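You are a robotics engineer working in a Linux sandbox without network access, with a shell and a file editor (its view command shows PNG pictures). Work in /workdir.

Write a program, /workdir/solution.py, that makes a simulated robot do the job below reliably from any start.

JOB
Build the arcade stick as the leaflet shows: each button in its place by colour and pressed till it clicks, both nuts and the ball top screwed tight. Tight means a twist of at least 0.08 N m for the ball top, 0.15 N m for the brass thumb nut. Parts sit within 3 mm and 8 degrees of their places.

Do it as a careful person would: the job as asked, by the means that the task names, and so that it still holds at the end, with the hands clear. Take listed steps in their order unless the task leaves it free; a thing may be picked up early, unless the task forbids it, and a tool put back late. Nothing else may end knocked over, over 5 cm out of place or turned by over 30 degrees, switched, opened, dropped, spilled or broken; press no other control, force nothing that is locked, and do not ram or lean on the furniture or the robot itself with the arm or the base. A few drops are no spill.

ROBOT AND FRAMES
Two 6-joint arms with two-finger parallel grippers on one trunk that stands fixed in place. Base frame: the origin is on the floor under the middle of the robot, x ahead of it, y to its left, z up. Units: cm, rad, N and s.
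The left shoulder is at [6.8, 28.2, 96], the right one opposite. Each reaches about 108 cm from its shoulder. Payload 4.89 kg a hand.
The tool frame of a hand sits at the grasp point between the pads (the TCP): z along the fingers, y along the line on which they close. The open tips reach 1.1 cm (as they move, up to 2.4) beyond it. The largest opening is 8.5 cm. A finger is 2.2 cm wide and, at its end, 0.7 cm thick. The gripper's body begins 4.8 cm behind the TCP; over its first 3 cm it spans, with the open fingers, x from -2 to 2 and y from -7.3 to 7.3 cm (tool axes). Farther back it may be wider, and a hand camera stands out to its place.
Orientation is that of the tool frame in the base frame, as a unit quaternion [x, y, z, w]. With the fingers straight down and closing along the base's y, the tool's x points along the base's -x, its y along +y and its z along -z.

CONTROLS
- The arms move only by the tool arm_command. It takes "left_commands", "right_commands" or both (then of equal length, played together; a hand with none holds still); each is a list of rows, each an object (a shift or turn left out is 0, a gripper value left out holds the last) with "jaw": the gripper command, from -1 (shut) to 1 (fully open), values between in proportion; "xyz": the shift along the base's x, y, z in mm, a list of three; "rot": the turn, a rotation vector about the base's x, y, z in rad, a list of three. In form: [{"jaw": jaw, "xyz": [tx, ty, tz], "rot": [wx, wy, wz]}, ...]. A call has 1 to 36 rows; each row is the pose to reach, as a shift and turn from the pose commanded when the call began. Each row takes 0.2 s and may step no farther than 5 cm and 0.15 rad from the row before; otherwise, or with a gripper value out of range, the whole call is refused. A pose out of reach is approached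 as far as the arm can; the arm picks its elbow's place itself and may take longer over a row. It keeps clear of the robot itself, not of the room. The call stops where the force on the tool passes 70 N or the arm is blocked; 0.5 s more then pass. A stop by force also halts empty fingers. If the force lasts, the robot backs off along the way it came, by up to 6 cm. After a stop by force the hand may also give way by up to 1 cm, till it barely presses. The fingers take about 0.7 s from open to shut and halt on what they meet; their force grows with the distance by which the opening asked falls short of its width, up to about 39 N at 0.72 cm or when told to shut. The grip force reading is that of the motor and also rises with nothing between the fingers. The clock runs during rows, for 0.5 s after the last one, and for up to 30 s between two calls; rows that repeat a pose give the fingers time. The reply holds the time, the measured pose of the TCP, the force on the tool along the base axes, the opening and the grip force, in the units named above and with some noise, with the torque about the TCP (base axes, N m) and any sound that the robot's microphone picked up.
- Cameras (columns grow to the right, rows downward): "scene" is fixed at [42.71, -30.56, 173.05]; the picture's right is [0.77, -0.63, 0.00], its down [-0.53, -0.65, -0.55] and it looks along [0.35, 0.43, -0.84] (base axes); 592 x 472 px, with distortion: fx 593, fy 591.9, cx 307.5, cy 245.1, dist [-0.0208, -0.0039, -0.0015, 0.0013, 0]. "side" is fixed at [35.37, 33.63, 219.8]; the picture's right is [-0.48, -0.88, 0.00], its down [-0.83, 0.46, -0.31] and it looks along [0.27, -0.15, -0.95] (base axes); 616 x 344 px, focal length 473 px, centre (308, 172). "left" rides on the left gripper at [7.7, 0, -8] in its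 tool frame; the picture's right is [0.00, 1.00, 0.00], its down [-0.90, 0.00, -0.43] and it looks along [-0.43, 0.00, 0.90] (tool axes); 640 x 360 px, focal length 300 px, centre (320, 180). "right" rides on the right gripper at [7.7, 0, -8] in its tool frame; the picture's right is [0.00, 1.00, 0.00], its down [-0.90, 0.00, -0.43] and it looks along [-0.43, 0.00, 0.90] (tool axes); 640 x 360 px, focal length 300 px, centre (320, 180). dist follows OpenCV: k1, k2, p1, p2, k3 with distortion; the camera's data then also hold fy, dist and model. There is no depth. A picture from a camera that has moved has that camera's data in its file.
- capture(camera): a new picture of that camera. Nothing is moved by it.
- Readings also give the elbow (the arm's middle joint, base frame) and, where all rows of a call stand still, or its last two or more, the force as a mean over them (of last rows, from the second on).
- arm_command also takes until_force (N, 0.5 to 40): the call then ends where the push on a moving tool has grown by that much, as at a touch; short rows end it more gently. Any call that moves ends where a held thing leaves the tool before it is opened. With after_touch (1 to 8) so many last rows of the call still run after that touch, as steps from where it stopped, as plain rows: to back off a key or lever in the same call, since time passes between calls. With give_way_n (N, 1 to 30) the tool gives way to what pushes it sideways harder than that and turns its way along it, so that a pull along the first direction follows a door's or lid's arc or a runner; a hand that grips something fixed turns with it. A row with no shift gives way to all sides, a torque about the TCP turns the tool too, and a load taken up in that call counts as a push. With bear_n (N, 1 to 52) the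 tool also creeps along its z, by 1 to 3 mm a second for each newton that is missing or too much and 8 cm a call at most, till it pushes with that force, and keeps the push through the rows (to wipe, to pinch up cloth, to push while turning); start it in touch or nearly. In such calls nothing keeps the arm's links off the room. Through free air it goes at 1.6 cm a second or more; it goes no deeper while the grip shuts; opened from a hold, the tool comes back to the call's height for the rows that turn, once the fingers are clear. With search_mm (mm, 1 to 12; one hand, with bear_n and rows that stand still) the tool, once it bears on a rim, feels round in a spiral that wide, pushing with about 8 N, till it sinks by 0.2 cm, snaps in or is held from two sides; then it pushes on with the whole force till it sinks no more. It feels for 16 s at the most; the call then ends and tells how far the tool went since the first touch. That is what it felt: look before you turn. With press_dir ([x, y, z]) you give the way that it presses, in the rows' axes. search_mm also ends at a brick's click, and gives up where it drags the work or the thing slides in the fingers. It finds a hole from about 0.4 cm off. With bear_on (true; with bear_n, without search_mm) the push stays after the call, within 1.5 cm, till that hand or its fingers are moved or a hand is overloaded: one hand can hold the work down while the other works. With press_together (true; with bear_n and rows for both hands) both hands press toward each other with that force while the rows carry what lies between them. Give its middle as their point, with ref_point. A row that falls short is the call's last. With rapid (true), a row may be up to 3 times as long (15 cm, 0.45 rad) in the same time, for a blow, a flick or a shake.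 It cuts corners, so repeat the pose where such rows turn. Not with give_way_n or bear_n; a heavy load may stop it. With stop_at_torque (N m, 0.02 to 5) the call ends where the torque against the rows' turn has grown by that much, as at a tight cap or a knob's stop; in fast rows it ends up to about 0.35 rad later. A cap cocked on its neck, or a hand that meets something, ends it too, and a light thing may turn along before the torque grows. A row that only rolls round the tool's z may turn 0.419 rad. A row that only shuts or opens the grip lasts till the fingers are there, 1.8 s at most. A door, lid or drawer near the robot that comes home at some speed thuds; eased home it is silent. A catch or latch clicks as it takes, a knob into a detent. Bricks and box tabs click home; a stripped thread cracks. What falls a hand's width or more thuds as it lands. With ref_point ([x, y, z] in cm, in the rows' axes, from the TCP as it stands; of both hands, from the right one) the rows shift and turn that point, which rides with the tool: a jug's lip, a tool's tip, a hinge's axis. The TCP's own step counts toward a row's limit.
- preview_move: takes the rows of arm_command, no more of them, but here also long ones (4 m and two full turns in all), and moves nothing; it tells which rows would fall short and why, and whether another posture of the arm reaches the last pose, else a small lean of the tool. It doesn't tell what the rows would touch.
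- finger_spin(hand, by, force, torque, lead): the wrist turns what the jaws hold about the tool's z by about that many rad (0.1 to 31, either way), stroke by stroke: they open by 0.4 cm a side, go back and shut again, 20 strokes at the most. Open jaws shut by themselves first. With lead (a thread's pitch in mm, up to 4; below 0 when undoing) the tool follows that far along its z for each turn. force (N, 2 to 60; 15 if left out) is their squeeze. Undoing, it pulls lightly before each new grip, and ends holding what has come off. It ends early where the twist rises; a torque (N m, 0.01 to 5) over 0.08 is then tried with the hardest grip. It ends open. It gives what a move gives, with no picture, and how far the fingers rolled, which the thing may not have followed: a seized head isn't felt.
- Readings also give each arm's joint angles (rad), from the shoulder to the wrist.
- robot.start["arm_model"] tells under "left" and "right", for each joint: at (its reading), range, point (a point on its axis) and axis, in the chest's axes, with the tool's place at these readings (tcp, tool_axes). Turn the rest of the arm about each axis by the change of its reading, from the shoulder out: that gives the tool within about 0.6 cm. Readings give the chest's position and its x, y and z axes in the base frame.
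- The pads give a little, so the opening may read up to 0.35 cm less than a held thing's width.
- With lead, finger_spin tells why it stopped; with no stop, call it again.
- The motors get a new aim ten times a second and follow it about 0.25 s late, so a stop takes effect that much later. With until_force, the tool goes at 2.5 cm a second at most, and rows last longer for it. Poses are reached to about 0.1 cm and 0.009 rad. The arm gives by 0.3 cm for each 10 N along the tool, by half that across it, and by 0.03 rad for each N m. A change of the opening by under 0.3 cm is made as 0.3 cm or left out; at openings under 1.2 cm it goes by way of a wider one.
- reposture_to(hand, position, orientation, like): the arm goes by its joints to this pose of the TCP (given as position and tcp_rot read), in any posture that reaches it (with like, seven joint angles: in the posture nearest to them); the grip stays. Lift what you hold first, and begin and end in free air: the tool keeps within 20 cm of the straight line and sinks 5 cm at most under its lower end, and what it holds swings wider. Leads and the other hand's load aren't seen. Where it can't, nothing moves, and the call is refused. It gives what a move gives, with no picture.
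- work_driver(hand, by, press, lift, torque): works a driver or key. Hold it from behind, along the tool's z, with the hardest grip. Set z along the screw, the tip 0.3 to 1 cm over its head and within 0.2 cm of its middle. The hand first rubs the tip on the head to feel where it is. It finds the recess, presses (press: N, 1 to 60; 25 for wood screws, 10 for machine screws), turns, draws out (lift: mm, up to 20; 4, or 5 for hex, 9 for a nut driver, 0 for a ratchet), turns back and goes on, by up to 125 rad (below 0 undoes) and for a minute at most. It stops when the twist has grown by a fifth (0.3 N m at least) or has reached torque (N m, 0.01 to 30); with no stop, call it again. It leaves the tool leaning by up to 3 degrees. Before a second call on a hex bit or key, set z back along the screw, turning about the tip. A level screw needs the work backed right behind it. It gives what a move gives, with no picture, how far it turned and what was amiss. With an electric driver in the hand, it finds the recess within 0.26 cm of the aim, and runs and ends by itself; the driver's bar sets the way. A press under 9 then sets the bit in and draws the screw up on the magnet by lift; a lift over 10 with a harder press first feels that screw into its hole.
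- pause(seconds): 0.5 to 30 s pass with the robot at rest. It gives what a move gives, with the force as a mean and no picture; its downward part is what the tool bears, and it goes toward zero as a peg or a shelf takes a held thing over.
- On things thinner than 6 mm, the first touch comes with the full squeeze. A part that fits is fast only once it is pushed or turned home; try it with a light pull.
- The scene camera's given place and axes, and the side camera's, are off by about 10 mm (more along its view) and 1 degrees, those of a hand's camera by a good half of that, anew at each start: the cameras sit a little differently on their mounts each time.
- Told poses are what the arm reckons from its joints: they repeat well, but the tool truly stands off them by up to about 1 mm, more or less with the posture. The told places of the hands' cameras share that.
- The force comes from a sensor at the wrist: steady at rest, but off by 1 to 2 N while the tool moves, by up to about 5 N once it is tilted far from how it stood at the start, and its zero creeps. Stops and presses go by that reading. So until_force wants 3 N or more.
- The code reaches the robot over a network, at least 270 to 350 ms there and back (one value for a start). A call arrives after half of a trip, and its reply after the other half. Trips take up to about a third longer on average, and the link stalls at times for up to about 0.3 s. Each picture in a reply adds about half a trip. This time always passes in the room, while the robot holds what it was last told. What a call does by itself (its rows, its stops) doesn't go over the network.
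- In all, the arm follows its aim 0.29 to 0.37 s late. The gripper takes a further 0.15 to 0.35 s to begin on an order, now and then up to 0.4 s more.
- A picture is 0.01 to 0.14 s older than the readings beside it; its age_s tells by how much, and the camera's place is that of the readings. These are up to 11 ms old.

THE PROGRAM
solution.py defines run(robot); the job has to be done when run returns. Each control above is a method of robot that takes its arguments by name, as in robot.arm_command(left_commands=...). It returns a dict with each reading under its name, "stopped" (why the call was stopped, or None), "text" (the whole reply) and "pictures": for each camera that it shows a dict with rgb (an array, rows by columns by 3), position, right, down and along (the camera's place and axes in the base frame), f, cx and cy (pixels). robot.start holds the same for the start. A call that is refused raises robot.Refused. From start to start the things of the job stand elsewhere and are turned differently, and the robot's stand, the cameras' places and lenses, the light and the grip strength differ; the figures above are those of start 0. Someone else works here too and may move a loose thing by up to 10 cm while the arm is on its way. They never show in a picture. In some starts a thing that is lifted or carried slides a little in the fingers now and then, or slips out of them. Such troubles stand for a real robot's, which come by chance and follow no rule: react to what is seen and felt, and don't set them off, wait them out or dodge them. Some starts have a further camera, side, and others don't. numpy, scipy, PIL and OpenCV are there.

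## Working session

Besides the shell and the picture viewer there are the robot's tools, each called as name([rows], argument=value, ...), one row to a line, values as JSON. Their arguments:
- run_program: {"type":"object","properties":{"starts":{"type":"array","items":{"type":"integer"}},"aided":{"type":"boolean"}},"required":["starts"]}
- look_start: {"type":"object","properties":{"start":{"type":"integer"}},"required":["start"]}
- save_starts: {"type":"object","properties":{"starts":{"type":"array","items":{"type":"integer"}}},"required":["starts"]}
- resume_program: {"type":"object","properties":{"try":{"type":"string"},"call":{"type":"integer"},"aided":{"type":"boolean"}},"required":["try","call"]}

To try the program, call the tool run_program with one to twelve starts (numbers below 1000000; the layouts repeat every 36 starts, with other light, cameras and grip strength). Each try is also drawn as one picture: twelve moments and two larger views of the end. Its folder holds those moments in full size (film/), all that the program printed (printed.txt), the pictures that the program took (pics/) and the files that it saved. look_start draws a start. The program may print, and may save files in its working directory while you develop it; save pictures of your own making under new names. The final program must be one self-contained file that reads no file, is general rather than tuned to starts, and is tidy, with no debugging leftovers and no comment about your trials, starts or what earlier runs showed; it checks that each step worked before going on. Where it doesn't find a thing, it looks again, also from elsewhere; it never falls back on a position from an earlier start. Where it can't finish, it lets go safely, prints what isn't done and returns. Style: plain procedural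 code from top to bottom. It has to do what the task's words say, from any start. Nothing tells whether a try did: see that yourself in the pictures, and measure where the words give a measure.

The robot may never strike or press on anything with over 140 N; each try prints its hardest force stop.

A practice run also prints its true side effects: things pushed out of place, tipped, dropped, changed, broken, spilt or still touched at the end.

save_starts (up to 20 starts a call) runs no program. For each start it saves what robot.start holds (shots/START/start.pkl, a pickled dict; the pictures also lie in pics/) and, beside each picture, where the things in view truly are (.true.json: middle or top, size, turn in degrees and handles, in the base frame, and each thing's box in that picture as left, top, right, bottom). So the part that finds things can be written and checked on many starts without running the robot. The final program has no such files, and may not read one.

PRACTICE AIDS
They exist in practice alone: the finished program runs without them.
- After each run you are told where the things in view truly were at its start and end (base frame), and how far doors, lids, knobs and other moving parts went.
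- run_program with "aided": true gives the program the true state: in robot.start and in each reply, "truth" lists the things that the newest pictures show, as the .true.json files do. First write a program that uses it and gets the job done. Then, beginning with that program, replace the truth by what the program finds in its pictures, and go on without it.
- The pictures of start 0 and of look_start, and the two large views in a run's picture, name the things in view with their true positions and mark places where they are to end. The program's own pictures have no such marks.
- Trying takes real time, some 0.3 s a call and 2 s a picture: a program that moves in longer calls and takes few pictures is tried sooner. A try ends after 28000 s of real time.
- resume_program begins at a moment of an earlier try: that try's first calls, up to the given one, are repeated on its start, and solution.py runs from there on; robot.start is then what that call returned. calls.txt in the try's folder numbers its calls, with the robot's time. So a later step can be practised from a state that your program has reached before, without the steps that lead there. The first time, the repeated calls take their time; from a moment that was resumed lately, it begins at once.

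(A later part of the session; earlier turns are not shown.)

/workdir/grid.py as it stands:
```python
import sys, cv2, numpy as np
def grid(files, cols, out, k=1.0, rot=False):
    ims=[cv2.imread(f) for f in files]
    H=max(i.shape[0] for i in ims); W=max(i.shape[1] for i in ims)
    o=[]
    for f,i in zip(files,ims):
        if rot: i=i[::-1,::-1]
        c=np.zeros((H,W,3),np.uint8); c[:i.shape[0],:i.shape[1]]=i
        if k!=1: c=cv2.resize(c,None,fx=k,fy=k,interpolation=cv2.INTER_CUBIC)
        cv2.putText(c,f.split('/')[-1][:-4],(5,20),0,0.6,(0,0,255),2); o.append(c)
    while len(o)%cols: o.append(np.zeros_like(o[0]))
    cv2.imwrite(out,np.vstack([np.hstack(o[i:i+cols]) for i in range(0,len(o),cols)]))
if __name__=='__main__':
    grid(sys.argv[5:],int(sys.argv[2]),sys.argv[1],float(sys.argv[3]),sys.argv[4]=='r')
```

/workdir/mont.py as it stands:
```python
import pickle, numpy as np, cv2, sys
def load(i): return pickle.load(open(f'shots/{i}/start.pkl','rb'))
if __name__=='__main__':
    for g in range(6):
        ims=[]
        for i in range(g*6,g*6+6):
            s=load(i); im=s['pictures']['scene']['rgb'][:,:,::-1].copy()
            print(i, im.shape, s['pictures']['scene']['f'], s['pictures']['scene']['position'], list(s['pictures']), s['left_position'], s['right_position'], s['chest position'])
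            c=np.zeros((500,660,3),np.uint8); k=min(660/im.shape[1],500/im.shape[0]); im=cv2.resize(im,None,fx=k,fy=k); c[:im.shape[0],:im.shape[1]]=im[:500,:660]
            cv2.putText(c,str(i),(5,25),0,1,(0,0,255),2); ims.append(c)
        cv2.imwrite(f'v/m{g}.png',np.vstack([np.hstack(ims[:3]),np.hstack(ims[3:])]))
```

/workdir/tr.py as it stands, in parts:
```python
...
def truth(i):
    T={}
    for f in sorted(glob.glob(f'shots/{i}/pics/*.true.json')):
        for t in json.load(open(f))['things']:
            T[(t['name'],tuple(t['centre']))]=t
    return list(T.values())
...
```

View /workdir/v/g.png

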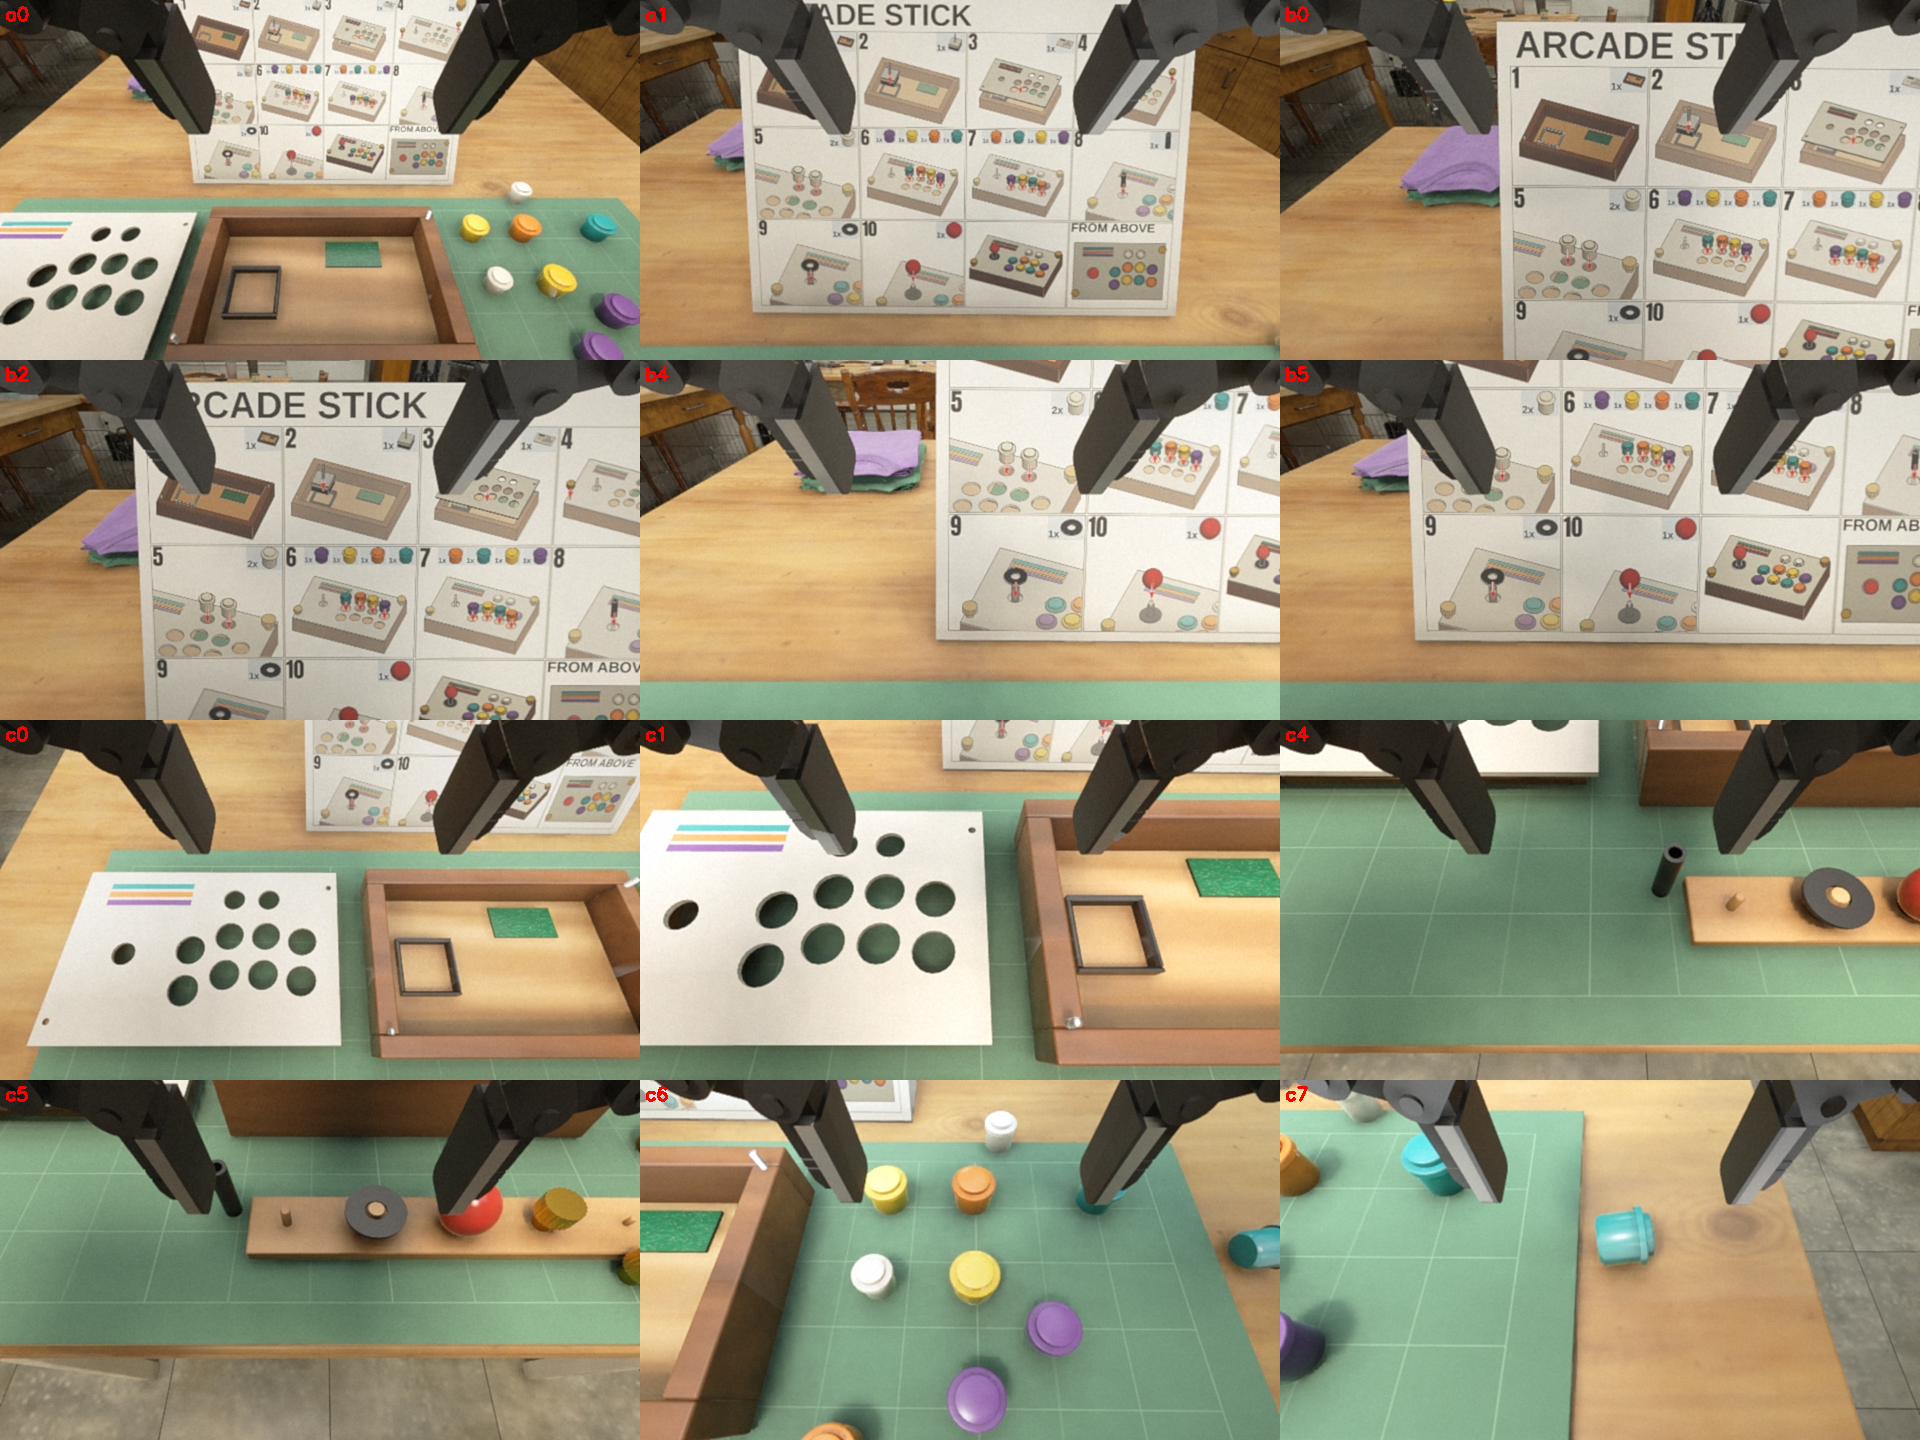

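```bash
cd /workdir
python3 - <<'EOF'
from mont import load
import numpy as np
for i in range(36):
    s=load(i)
    print(i,[(k,v['f'],v['cx'],v['cy'],v.get('dist'),v['rgb'].shape, np.round(v['rgb'].mean((0,1)))) for k,v in s['pictures'].items() if k in('left','right')], s['arm_model']['left']['point'][0], s['arm_model']['right']['point'][0]) if i%4==0 else None
    assert all(s['pictures'][k]['f']==300 and 'dist' not in s['pictures'][k] for k in ('left','right'))
EOF
cat > base.py <<'EOF'
import numpy as np, cv2, pickle
from scipy.spatial.transform import Rotation as Rot
S={}
def pose(h):
    r=S['r']; return np.array(r[h+'_position'],float), Rot.from_quat(r[h+'_tcp_rot'])
def down(yaw=0.0,pitch=0.0,az=0.0):
    """fingers down, rolled by yaw, then leaned by pitch toward azimuth az"""
    a=np.radians(az)
    return Rot.from_rotvec(np.radians(pitch)*np.array([np.sin(a),-np.cos(a),0]))*Rot.from_euler('z',yaw,degrees=True)*Rot.from_quat([0,1,0,0])
def go(h,p,R=None,jaw=None,step=4.0,quiet=False,**kw):
    robot=S['robot']
    p0,R0=S['cmd'][h]
    if R is None: R=R0
    p=np.array(p,float); d=p-p0; w=(R*R0.inv()).as_rotvec()
    n=max(1,int(np.ceil(max(np.linalg.norm(d)/step,np.linalg.norm(w)/0.13))))
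    rows=[{'xyz':list(d*10*(i+1)/n),'rot':list(w*(i+1)/n)} for i in range(n)]
    if jaw is not None:
        for r in rows: r['jaw']=jaw
    r=robot.arm_command(**{h+'_commands':rows},**kw)
    S['r']=r; S['cmd'][h]=(p,R)
    q,Q=pose(h)
    if r['stopped'] or np.linalg.norm(q-p)>0.5: S['cmd'][h]=q,Q; print('SHORT',extra(r))
    if not quiet: print(h,np.round(p,2),'err',np.round(q-p,2),np.round((Q*R.inv()).as_rotvec(),3),r['stopped'],r[h+'_ft_force'],r[h+'_gripper_width'],r['time'],extra(r))
    return r
def extra(r):
    return [l for l in r['text'].split('\n') if not l.startswith(('left_','right_','chest','time','left joints','right joints'))]
def init(robot):
    S['robot']=robot; S['r']=robot.start; S['cmd']={h:pose(h) for h in('left','right')}
def snap(h,name):
    r=S['robot'].capture(camera=h); pic=r['pictures'][h]
    pic['reading']={k:v for k,v in S['r'].items() if k not in('pictures','text')}
    pickle.dump(pic,open(name+'.pkl','wb')); cv2.imwrite(name+'.png',pic['rgb'][:,:,::-1]); return pic
CAM=np.array([7.7,0,-8.0]); LOOK=np.array([-0.4316,0,0.902])
def view(h,target,dist,R,name):
    p=np.array(target,float)-R.apply(CAM+LOOK*dist)
    go(h,p,R); return snap(h,name)
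EOF
cat base.py > solution.py; cat >> solution.py <<'EOF'
def run(robot):
    init(robot)
    go('left',[80,30,105],down(0,20))
    go('left',[100,30,101],down(0,30)); snap('left','l0')
    go('left',[101,31,89],down(0,25)); snap('left','l1')
    go('left',[100,20,98],down(0,35)); snap('left','l2')
    go('left',[100,15,96],down(0,45)); snap('left','l3')
    go('left',[102,18,88],down(0,35)); snap('left','l4')
    go('left',[80,45,100],down(0,0))
    k=0
    for yaw,pitch,az,dist in [(0,0,0,25),(0,-20,0,22),(0,15,0,28),(45,0,0,25),(90,0,0,25),(90,0,0,35),(135,0,0,25),(90,20,0,25),(0,0,0,35),(-45,0,0,25),(-90,0,0,25),(-90,15,90,25),(-135,0,0,25),(-45,0,0,25)]:
        view('left',[86,51,78.2] if pitch>=0 else [84,51,78.2],dist,down(yaw,pitch,az),f'p{k}'); k+=1
    go('left',[70,55,95],down(0,0))
    view('left',[65.6,60.1,80],20,down(0,0),'u0')
    view('left',[65.6,60.1,80],20,down(0,35),'u1')
    view('left',[65.6,60.1,80],20,down(60,35,60),'u2')
    go('left',[70,55,95],down(0,0))
    view('left',[87.4,51,78],26,down(0,40),'u3')
    go('left',[70,30,95],down(0,0))
    view('left',[69,28,78],18,down(0,35),'s0')
    view('left',[69,18,78],18,down(0,35),'s1')
    view('left',[67,9,77],18,down(0,35),'s2')
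    view('left',[67,9,77],15,down(0,0),'s3')
    view('left',[67,9,77],16,down(0,-20),'s4')
    go('left',[70,30,95],down(0,0))
    view('left',[78.5,33,82.5],17,down(0,30),'t0')
    view('left',[78.5,33,82.5],15,down(0,0),'t1')
    view('left',[86,28,79],20,down(0,0),'t2')
    view('left',[86.4,20,80],30,down(0,0),'t3')
    view('left',[84,20,80],30,down(0,-15),'t4')
    go('left',[62,45,105],down(0,0))
    view('right',[89.7,-28.8,76.6],16,down(0,0),'b0')
    view('right',[89.7,-28.8,76.6],16,down(-60,0),'b1')
    view('right',[89.7,-28.8,76.6],16,down(60,0),'b2')
    go('right',[75,-20,90],down(0,0))
    view('right',[79.4,-7.3,77],18,down(0,35),'b3')
    view('right',[76.5,0.5,77],17,down(0,35),'b4')
EOF
```

```text
0 [('right', 300.0, 320.0, 180.0, None, (360, 640, 3), array([128., 124., 102.])), ('left', 300.0, 320.0, 180.0, None, (360, 640, 3), array([152., 148., 117.]))] [6.0, 42.0, 0.0] [6.0, -42.0, 0.0]
4 [('right', 300.0, 320.0, 180.0, None, (360, 640, 3), array([138., 134., 112.])), ('left', 300.0, 320.0, 180.0, None, (360, 640, 3), array([149., 142., 115.]))] [6.0, 42.0, 0.0] [6.0, -42.0, 0.0]
8 [('right', 300.0, 320.0, 180.0, None, (360, 640, 3), array([138., 138., 112.])), ('left', 300.0, 320.0, 180.0, None, (360, 640, 3), array([152., 158., 135.]))] [6.0, 42.0, 0.0] [6.0, -42.0, 0.0]
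12 [('right', 300.0, 320.0, 180.0, None, (360, 640, 3), array([154., 147., 115.])), ('left', 300.0, 320.0, 180.0, None, (360, 640, 3), array([142., 139., 108.]))] [6.0, 42.0, 0.0] [6.0, -42.0, 0.0]
16 [('right', 300.0, 320.0, 180.0, None, (360, 640, 3), array([124., 125., 101.])), ('left', 300.0, 320.0, 180.0, None, (360, 640, 3), array([120., 118.,  96.]))] [6.0, 42.0, 0.0] [6.0, -42.0, 0.0]
20 [('right', 300.0, 320.0, 180.0, None, (360, 640, 3), array([123., 120., 101.])), ('left', 300.0, 320.0, 180.0, None, (360, 640, 3), array([135., 142., 121.]))] [6.0, 42.0, 0.0] [6.0, -42.0, 0.0]
24 [('right', 300.0, 320.0, 180.0, None, (360, 640, 3), array([144., 141., 116.])), ('left', 300.0, 320.0, 180.0, None, (360, 640, 3), array([149., 145., 115.]))] [6.0, 42.0, 0.0] [6.0, -42.0, 0.0]
28 [('right', 300.0, 320.0, 180.0, None, (360, 640, 3), array([143., 137., 110.])), ('left', 300.0, 320.0, 180.0, None, (360, 640, 3), array([165., 154., 127.]))] [6.0, 42.0, 0.0] [6.0, -42.0, 0.0]
32 [('right', 300.0, 320.0, 180.0, None, (360, 640, 3), array([122., 119., 101.])), ('left', 300.0, 320.0, 180.0, None, (360, 640, 3), array([127., 121., 101.]))] [6.0, 42.0, 0.0] [6.0, -42.0, 0.0]
```

run_program(starts=[0])

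```text
start 0: the program ran to its end; ended at 126 s after 84 calls; force stops 0; side effects: none; picture: runs/005_start0/film.png
truly, at the start (base frame, cm): arcade stick case middle [86.4, 20.0, 78.9], turned -90.0 degrees; lever unit middle [65.6, 60.1, 79.8], turned -164.0 degrees; button panel middle [87.4, 51.0, 78.0], turned -90.0 degrees; shaft sleeve middle [70.6, 32.9, 77.7], turned 31.0 degrees; dust washer middle [68.9, 23.5, 77.9], turned -90.0 degrees; arcade button middle [94.5, -17.3, 77.1], turned -135.0 degrees; arcade button middle [76.5, 0.5, 77.1], turned 100.0 degrees; arcade button middle [94.4, -0.5, 77.1], turned -90.0 degrees; arcade button middle [83.4, -12.1, 77.1], turned -88.0 degrees; arcade button middle [79.4, -7.3, 77.1], turned -90.0 degrees; arcade button middle [86.9, -7.3, 77.1], turned -90.0 degrees; arcade button middle [89.7, -28.8, 76.6], turned 17.0 degrees; arcade button middle [94.4, -7.3, 77.1], turned -90.0 degrees; small arcade button middle [100.9, -9.7, 77.1], turned 14.0 degrees; small arcade button middle [86.9, -0.5, 77.1], turned -90.0 degrees; ball top middle [68.9, 18.0, 78.3], turned -90.0 degrees
truly, at the end (base frame, cm): arcade stick case middle [86.4, 20.0, 78.9], turned -90.0 degrees; lever unit middle [65.6, 60.1, 79.8], turned -164.0 degrees; button panel middle [87.4, 51.0, 78.0], turned -90.0 degrees; shaft sleeve middle [70.6, 32.9, 77.7], turned 31.0 degrees; dust washer middle [68.9, 23.5, 77.9], turned -90.0 degrees; arcade button middle [94.5, -17.3, 77.1], turned -135.0 degrees; arcade button middle [76.5, 0.5, 77.1], turned 100.0 degrees; arcade button middle [94.4, -0.5, 77.1], turned -90.0 degrees; arcade button middle [83.4, -12.1, 77.1], turned -88.0 degrees; arcade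 button middle [79.4, -7.3, 77.1], turned -90.0 degrees; arcade button middle [86.9, -7.3, 77.1], turned -90.0 degrees; arcade button middle [89.7, -28.8, 76.6], turned 17.0 degrees; arcade button middle [94.4, -7.3, 77.1], turned -90.0 degrees; small arcade button middle [100.9, -9.7, 77.1], turned 14.0 degrees; small arcade button middle [86.9, -0.5, 77.1], turned -90.0 degrees; ball top middle [68.9, 18.0, 78.3], turned -90.0 degrees
err [-0.05  0.01  0.05] [-0.002 -0.004 -0.002] None [0.2, 0.2, 0.6] 8.5 61.7 []
left [59.08 60.1  87.69] err [-0.02 -0.02 -0.03] [ 0.003 -0.    -0.001] None [1.3, 0.3, -1.2] 8.5 64.3 []
left [62.34 54.45 87.69] err [-0.01  0.01  0.06] [ 0.004 -0.004  0.001] None [-1.2, -0.6, -0.7] 8.5 67.7 []
left [70. 55. 95.] err [-0.06 -0.04  0.07] [ 0.    -0.002 -0.004] None [-0.1, -0.3, 0.3] 8.5 71.4 []
left [74.77 51.   87.57] err [-0.05  0.02  0.05] [0.002 0.002 0.001] None [1.5, 0.5, -0.7] 8.5 73.6 []
left [70. 30. 95.] err [-0.08  0.    0.05] [ 0.004 -0.002  0.002] None [-0.6, 0.4, 0.1] 8.5 76.4 []
left [64.22 28.   84.71] err [-0.08  0.05  0.03] [0.001 0.002 0.003] None [1.5, -0.1, -0.9] 8.5 78.5 []
left [64.22 18.   84.71] err [-0.01  0.01  0.01] [0.003 0.002 0.003] None [1.4, 0.4, -1.1] 8.5 80.8 []
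left [62.22  9.   83.71] err [-0.01 -0.01  0.03] [0.003 0.002 0.003] None [1.5, -0.1, -1.2] 8.5 82.9 []
left [68.23  9.   82.53] err [-0.04  0.03 -0.01] [-0.006  0.     0.004] None [-0.1, 0.5, 0.5] 8.5 85.5 []
left [69.95  9.   82.77] err [-0.05 -0.01 -0.01] [0.001 0.001 0.004] None [-1.3, 0.9, 0.9] 8.5 87.6 []
left [70. 30. 95.] err [-0.1   0.    0.04] [-0.002 -0.006  0.004] None [-0.4, 0.1, 0.2] 8.5 90.6 []
left [75.15 33.   89.03] err [-0.07  0.    0.01] [0.003 0.004 0.003] None [1.2, -0.3, -0.9] 8.5 92.6 []
left [79.73 33.   88.03] err [-0.04  0.01  0.02] [-0.002  0.     0.004] None [-0.2, 0.2, 0.1] 8.5 95.3 []
left [85.07 28.   89.04] err [-0.03  0.04 -0.01] [-0.002  0.     0.004] None [-0.1, 0.2, 0.1] 8.5 97.5 []
left [81.15 20.   99.06] err [-0.04  0.01 -0.04] [ 0.    -0.002  0.004] None [0.6, 0.4, 0.6] 8.5 100.0 []
left [83.86 20.   99.77] err [-0.03  0.03  0.02] [ 0.001 -0.005  0.004] None [-0.9, 0.1, 1.2] 8.5 102.2 []
left [ 62.  45. 105.] err [-0.03  0.   -0.03] [-0.002 -0.006  0.002] None [0.3, 0.2, 0.1] 8.5 105.7 []
right [ 90.49 -28.8   83.03] err [-0.03  0.06  0.02] [ 0.002  0.002 -0.002] None [-0.7, -0.6, -0.7] 8.5 109.3 []
right [ 90.1  -29.49  83.03] err [-0.03 -0.    0.07] [-0.001 -0.002 -0.   ] None [0.2, 0.6, -0.4] 8.5 112.7 []
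right [ 90.1  -28.11  83.03] err [-0.03 -0.02  0.03] [0.002 0.001 0.002] None [0.0, -0.4, -0.1] 8.5 117.6 []
right [ 75. -20.  90.] err [-0.05  0.03  0.  ] [0.004 0.    0.004] None [0.4, -0.5, -0.7] 8.5 120.9 []
right [74.62 -7.3  83.71] err [-0.09 -0.06  0.04] [-0.003  0.002  0.001] None [0.1, 0.6, 1.2] 8.5 123.0 []
right [72.59  0.5  83.22] err [-0.    0.01  0.  ] [-0.003  0.002  0.001] None [0.6, 0.7, 1.0] 8.5 125.2 []
```

```bash
cd /workdir/runs/005_start0; grep -c . printed.txt; grep SHORT -A1 printed.txt; python3 ../../grid.py ../../v/g.png 2 1.5 r l0.png l2.png l3.png l4.png;  python3 ../../grid.py ../../v/g2.png 3 1 r u0.png u1.png u3.png s0.png s1.png s2.png s3.png s4.png t0.png t1.png t3.png b0.png b1.png b3.png b4.png
```

```text
46
```

View /workdir/v/g.png

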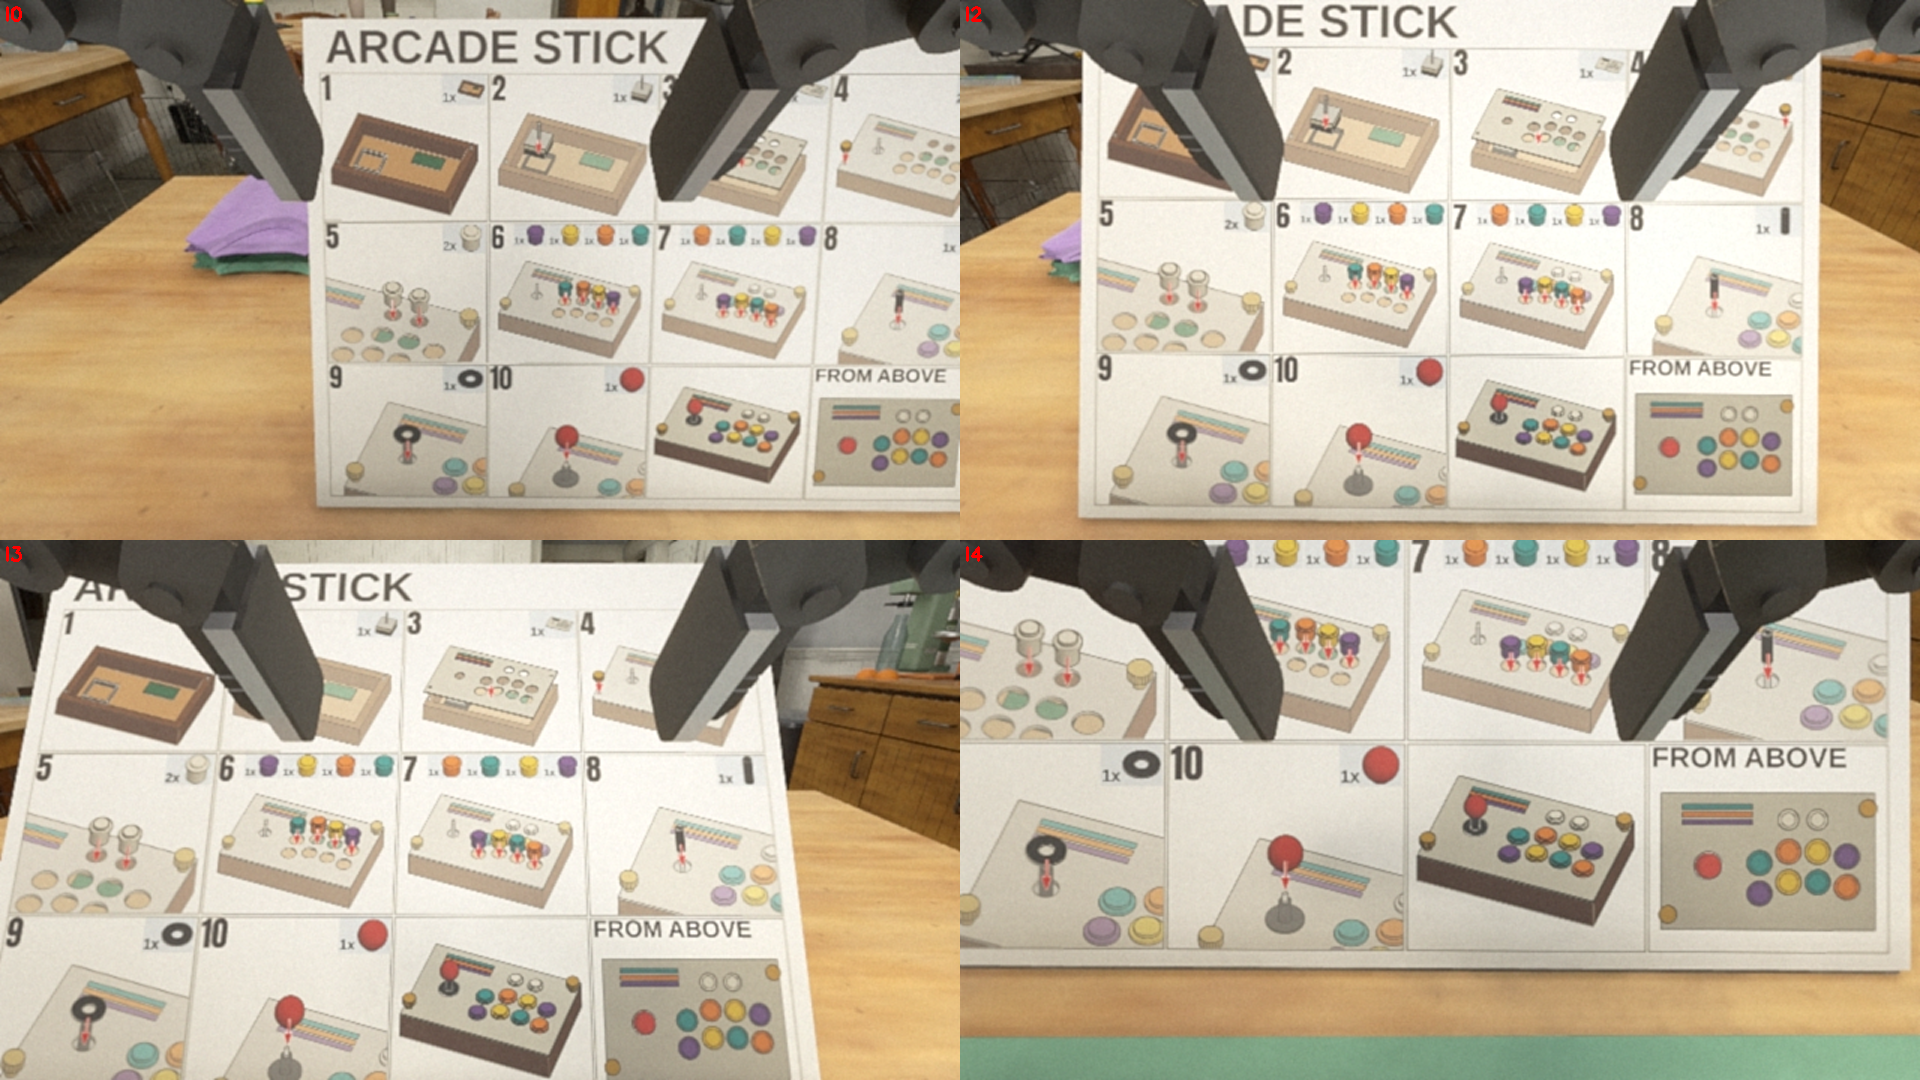

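View /workdir/v/g2.png

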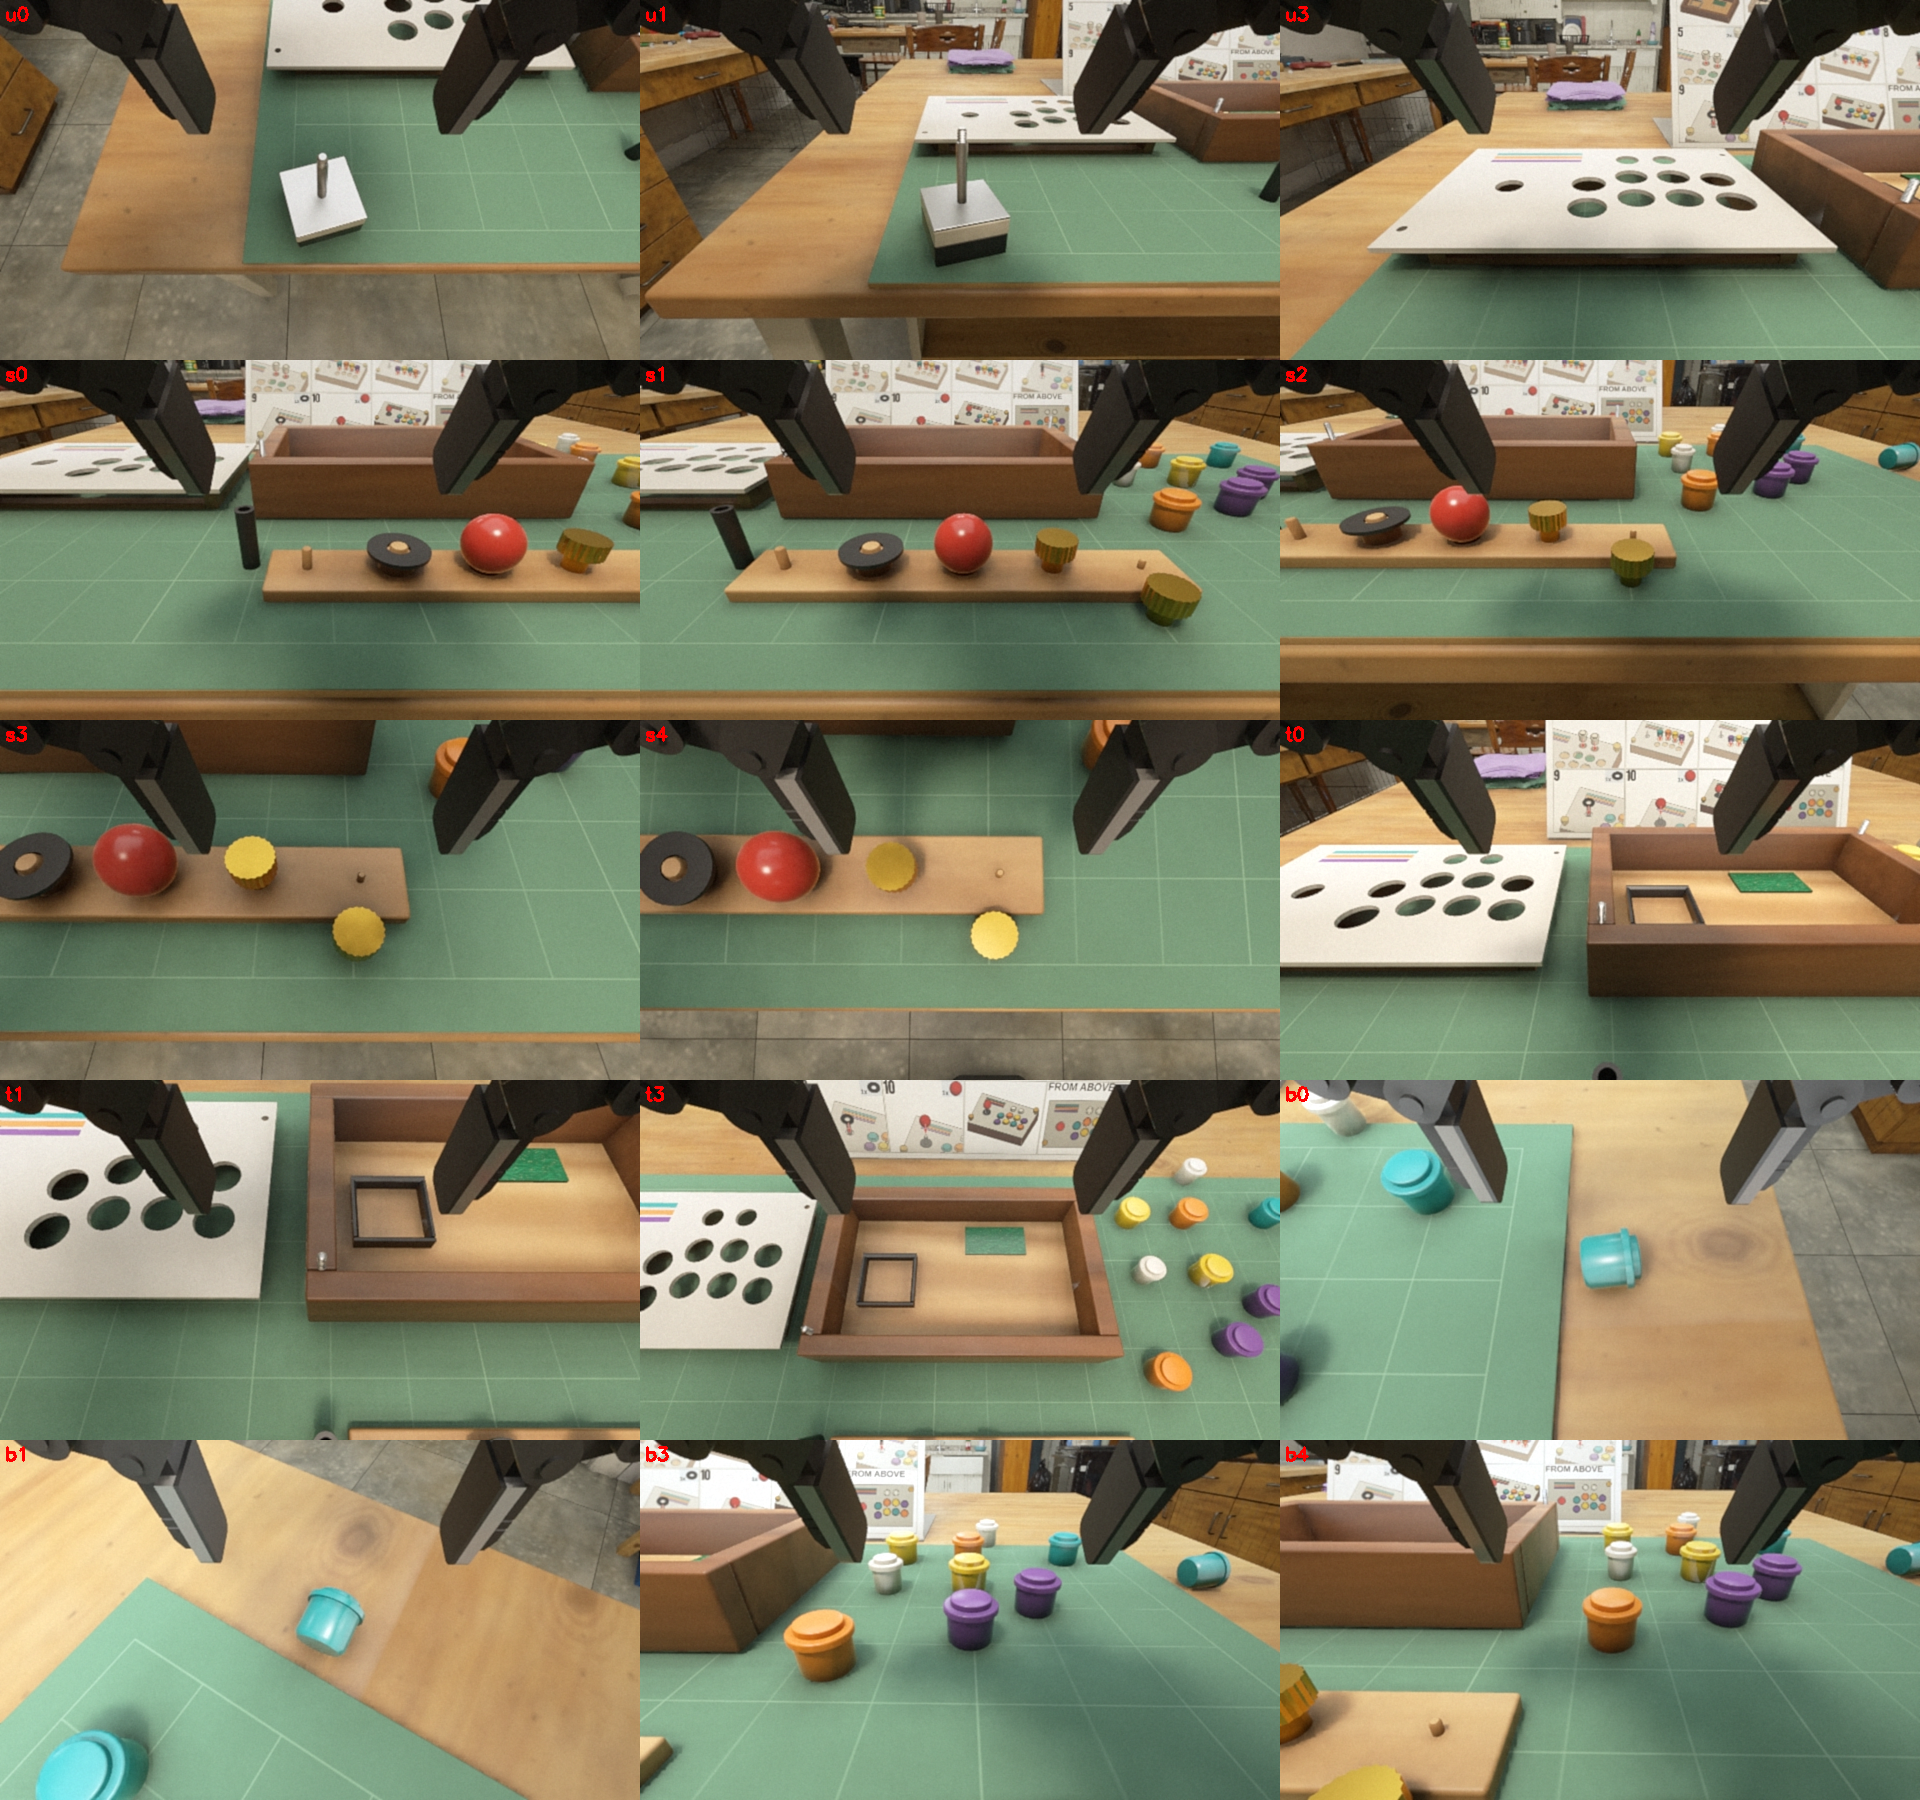

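```bash
cd /workdir; cat > crop.py <<'EOF'
import sys, cv2, numpy as np
def crops(items,out,cols=3,size=600):
    o=[]
    for f,x,y,w in items:
        im=cv2.imread(f)[::-1,::-1]
        im=cv2.copyMakeBorder(im,w,w,w,w,cv2.BORDER_CONSTANT)
        c=cv2.resize(im[y+w-w//2:y+w+w//2,x+w-w//2:x+w+w//2],(size,size),interpolation=cv2.INTER_CUBIC)
        cv2.putText(c,f.split('/')[-1][:-4],(5,20),0,0.6,(0,0,255),2); o.append(c)
    while len(o)%cols: o.append(np.zeros_like(o[0]))
    cv2.imwrite(out,np.vstack([np.hstack(o[i:i+cols]) for i in range(0,len(o),cols)]))
EOF
python3 - <<'EOF'
from crop import *
d='runs/005_start0/'
crops([(d+'u1.png',325,195,150),(d+'t0.png',322,195,70),(d+'s2.png',310,180,150),(d+'s1.png',200,190,150),(d+'b4.png',333,180,90),(d+'b0.png',332,178,90),(d+'p1.png',320,180,150),(d+'t1.png',390,140,130)],'v/g.png',4,450)
EOF
```

```text
(no output)
```

View /workdir/v/g.png

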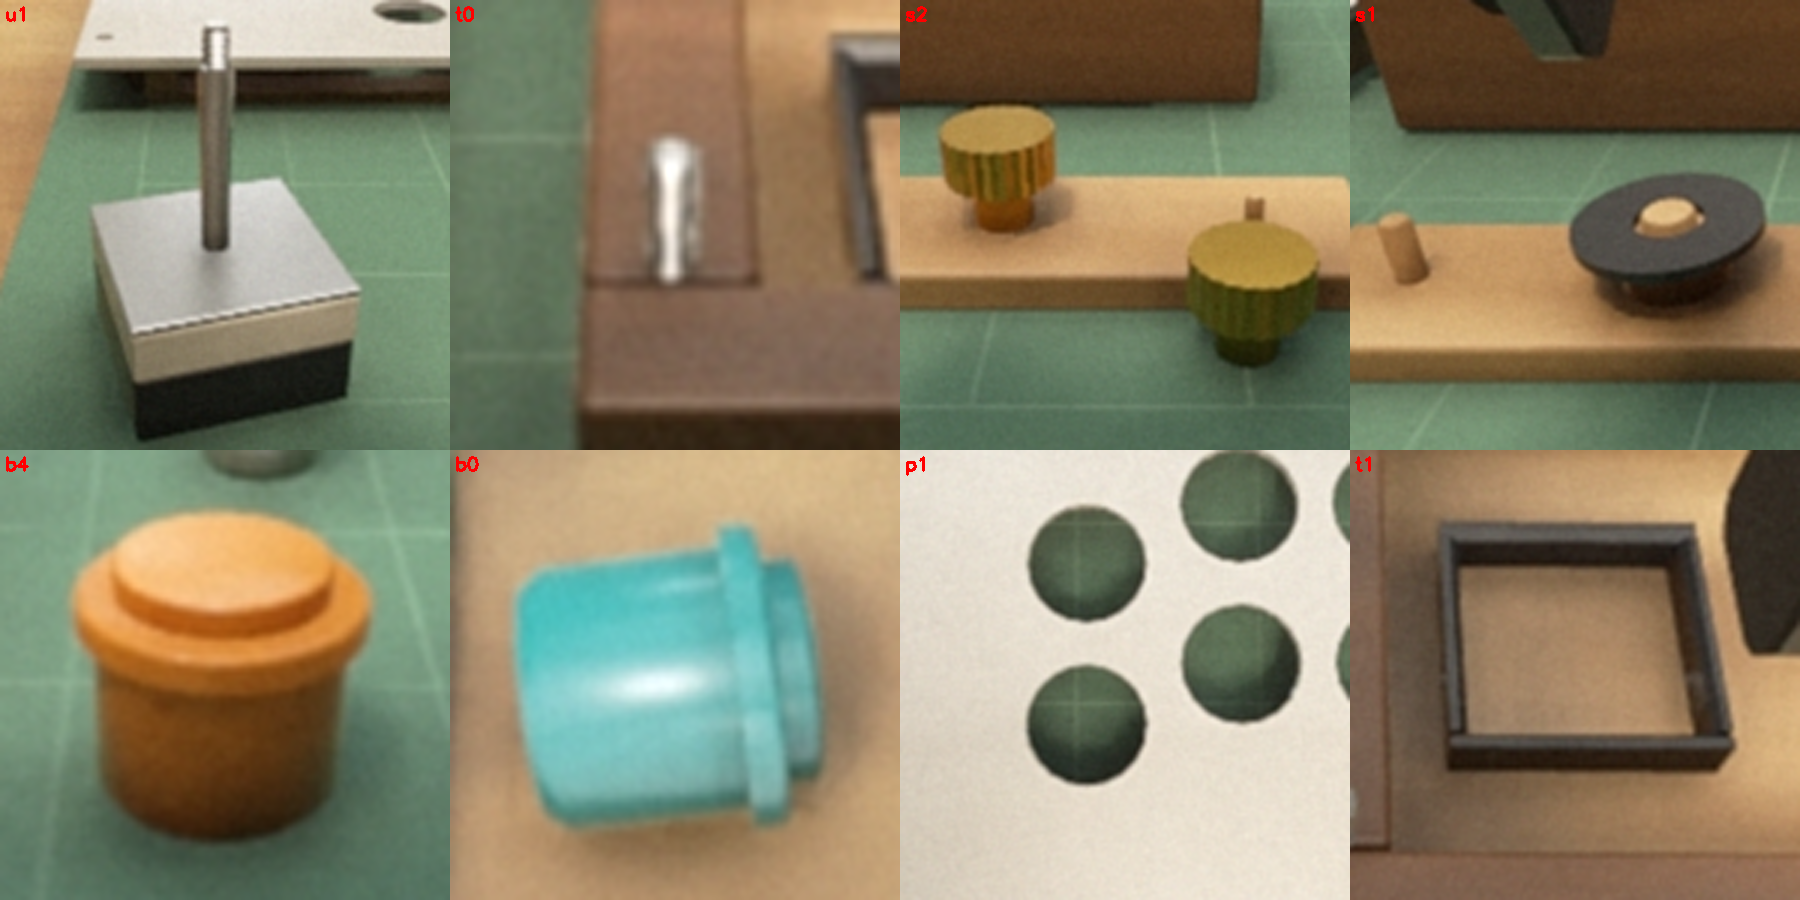

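```bash
cd /workdir; cat > cal0.py <<'EOF'
import pickle, numpy as np, cv2
from scipy.spatial.transform import Rotation as Rot
from scipy.optimize import least_squares
from scipy.ndimage import map_coordinates
def cam(pic,c=np.zeros(6)):
    R=np.array([pic['right'],pic['down'],pic['along']],float).T
    R=Rot.from_matrix(R).as_matrix()
    return np.array(pic['position'])+R@c[:3], R@Rot.from_rotvec(c[3:]).as_matrix()
def proj(pic,P,c=np.zeros(6)):
    o,R=cam(pic,c); q=(np.atleast_2d(P)-o)@R
    return q[:,:2]/q[:,2:]*300+[319.5,179.5]
def back(pic,uv,z,c=np.zeros(6)):
    o,R=cam(pic,c); uv=np.atleast_2d(uv); d=np.c_[(uv-[319.5,179.5])/300,np.ones(len(uv))]@R.T
    return o+d*((z-o[2])/d[:,2])[:,None]
def holes(pic):
    g=pic['rgb'].astype(np.float32).min(2)
    t=0.6*np.percentile(g,97)
    m=(g>t).astype(np.uint8)
    cs,h=cv2.findContours(m,cv2.RETR_CCOMP,cv2.CHAIN_APPROX_NONE)
    big=max([i for i in range(len(cs)) if h[0][i][3]<0],key=lambda i:cv2.contourArea(cs[i]))
    out=[]
    for i,c in enumerate(cs):
        if h[0][i][3]==big and len(c)>8:
            p=c[:,0].astype(float); ce=p.mean(0); n=p-ce; n/=np.linalg.norm(n,axis=1)[:,None]
            s=np.arange(-3,3.01,0.25); q=p[:,None]+n[:,None]*s[None,:,None]
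            v=map_coordinates(g,[q[...,1],q[...,0]],order=1)
            mid=(v[:,:4].mean(1)+v[:,-4:].mean(1))/2
            k=np.clip((v<mid[:,None]).sum(1),1,len(s)-1); r=np.arange(len(p))
            f=(mid-v[r,k-1])/(v[r,k]-v[r,k-1]+1e-6)
            out.append(p+n*(s[k-1]+0.25*np.clip(f,0,1))[:,None])
    return out
if __name__=='__main__':
    pics=[pickle.load(open(f'runs/005_start0/p{k}.pkl','rb')) for k in range(14)]
    H=[holes(p) for p in pics]
    ref=sorted([back(pics[8],h,78.2).mean(0)[:2] for h in H[8]],key=lambda a:(-round(a[1]),a[0]))
    ref=np.array(ref); print(len(ref))
    obs=[]
    for k,(p,hs) in enumerate(zip(pics,H)):
        for h in hs:
            P=back(p,h,78.2); d=np.linalg.norm(ref-P.mean(0)[:2],axis=1); j=d.argmin()
            if d[j]<1.5:
                o=p['position'][:2]; n=P[:,:2]-P.mean(0)[:2]; n/=np.linalg.norm(n,axis=1)[:,None]
                t=(o-P.mean(0)[:2])/(p['position'][2]-78.2)
                near=n@t>-0.05
                obs.append((k,j,h[near]))
    N=len(ref)
    def res(x,per=False):
        c=x[:6]; z=x[6]; X=x[7:7+3*N].reshape(N,3); r=[]
        for k,j,h in obs:
            P=back(pics[k],h,z,c); r.append(np.linalg.norm(P[:,:2]-X[j,:2],axis=1)-X[j,2])
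        return r if per else np.concatenate(r)
    x0=np.r_[np.zeros(6),78.2,np.c_[ref,np.full(N,1.4)].ravel()]
    s=least_squares(res,x0,loss='soft_l1',f_scale=0.03)
    print(np.round(s.x[:7],4), res(s.x).std())
    X=s.x[7:].reshape(N,3)
    for a in X: print(np.round([51-a[1],a[0]-87.4,2*a[2]],3))
    np.save('c0.npy',s.x[:6])
    # per view residual shift
    for k in range(14):
        def r2(d):
            return np.concatenate([np.linalg.norm(back(pics[k],h,s.x[6]+d[2],s.x[:6])[:,:2]+d[:2]-X[j,:2],axis=1)-X[j,2] for kk,j,h in obs if kk==k])
        t=least_squares(r2,np.zeros(3)); print(k,np.round(t.x,3),round(t.fun.std(),4))
EOF
python3 cal0.py
```

```text
18
[ 2.42500e-01  8.37400e-01  9.17000e-02  1.11000e-02 -3.30000e-03
 -6.00000e-04  7.82151e+01] 0.2352820629349846
[-13.069  -6.927   0.579]
[-9.494  9.405  0.736]
[-7.779 -0.56   2.275]
[  -483.938 -66996.97  134007.214]
[ -4.98   69.932 128.24 ]
[  -384.132 -43254.406  86525.892]
[-1.106 -4.153  2.904]
[-1.102 -0.168  2.901]
[ 2.682 -2.659  2.912]
[2.685 1.322 2.908]
[2.689 5.507 2.303]
[ 2819.663 -2282.211  7259.162]
[ 6.469 -2.662  2.919]
[6.471 1.32  2.915]
[6.474 5.501 2.307]
[10.255 -3.265  2.923]
[10.259  0.719  2.912]
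[13.042  6.988  0.597]
0 [-0.021  0.024 -0.006] 0.025
1 [ 0.012 -0.021 -0.061] 0.009
2 [0.178 0.006 0.247] 0.1425
3 [0.041 0.039 0.326] 0.1678
4 [ 0.063 -0.055 -0.387] 0.3227
5 [ 0.082 -0.109 -0.505] 0.3264
6 [ 0.19  -0.046 -0.229] 0.3016
7 [ 0.001 -0.021 -0.166] 0.2721
8 [ 0.165 -0.042  0.493] 0.1775
9 [ 0.016 -0.068  0.127] 0.1366
10 [-0.041 -0.183  0.324] 0.2015
11 [-0.051 -0.109  0.436] 0.2007
12 [ 0.054  0.016 -0.095] 0.0888
13 [ 0.013 -0.052  0.143] 0.1392
```

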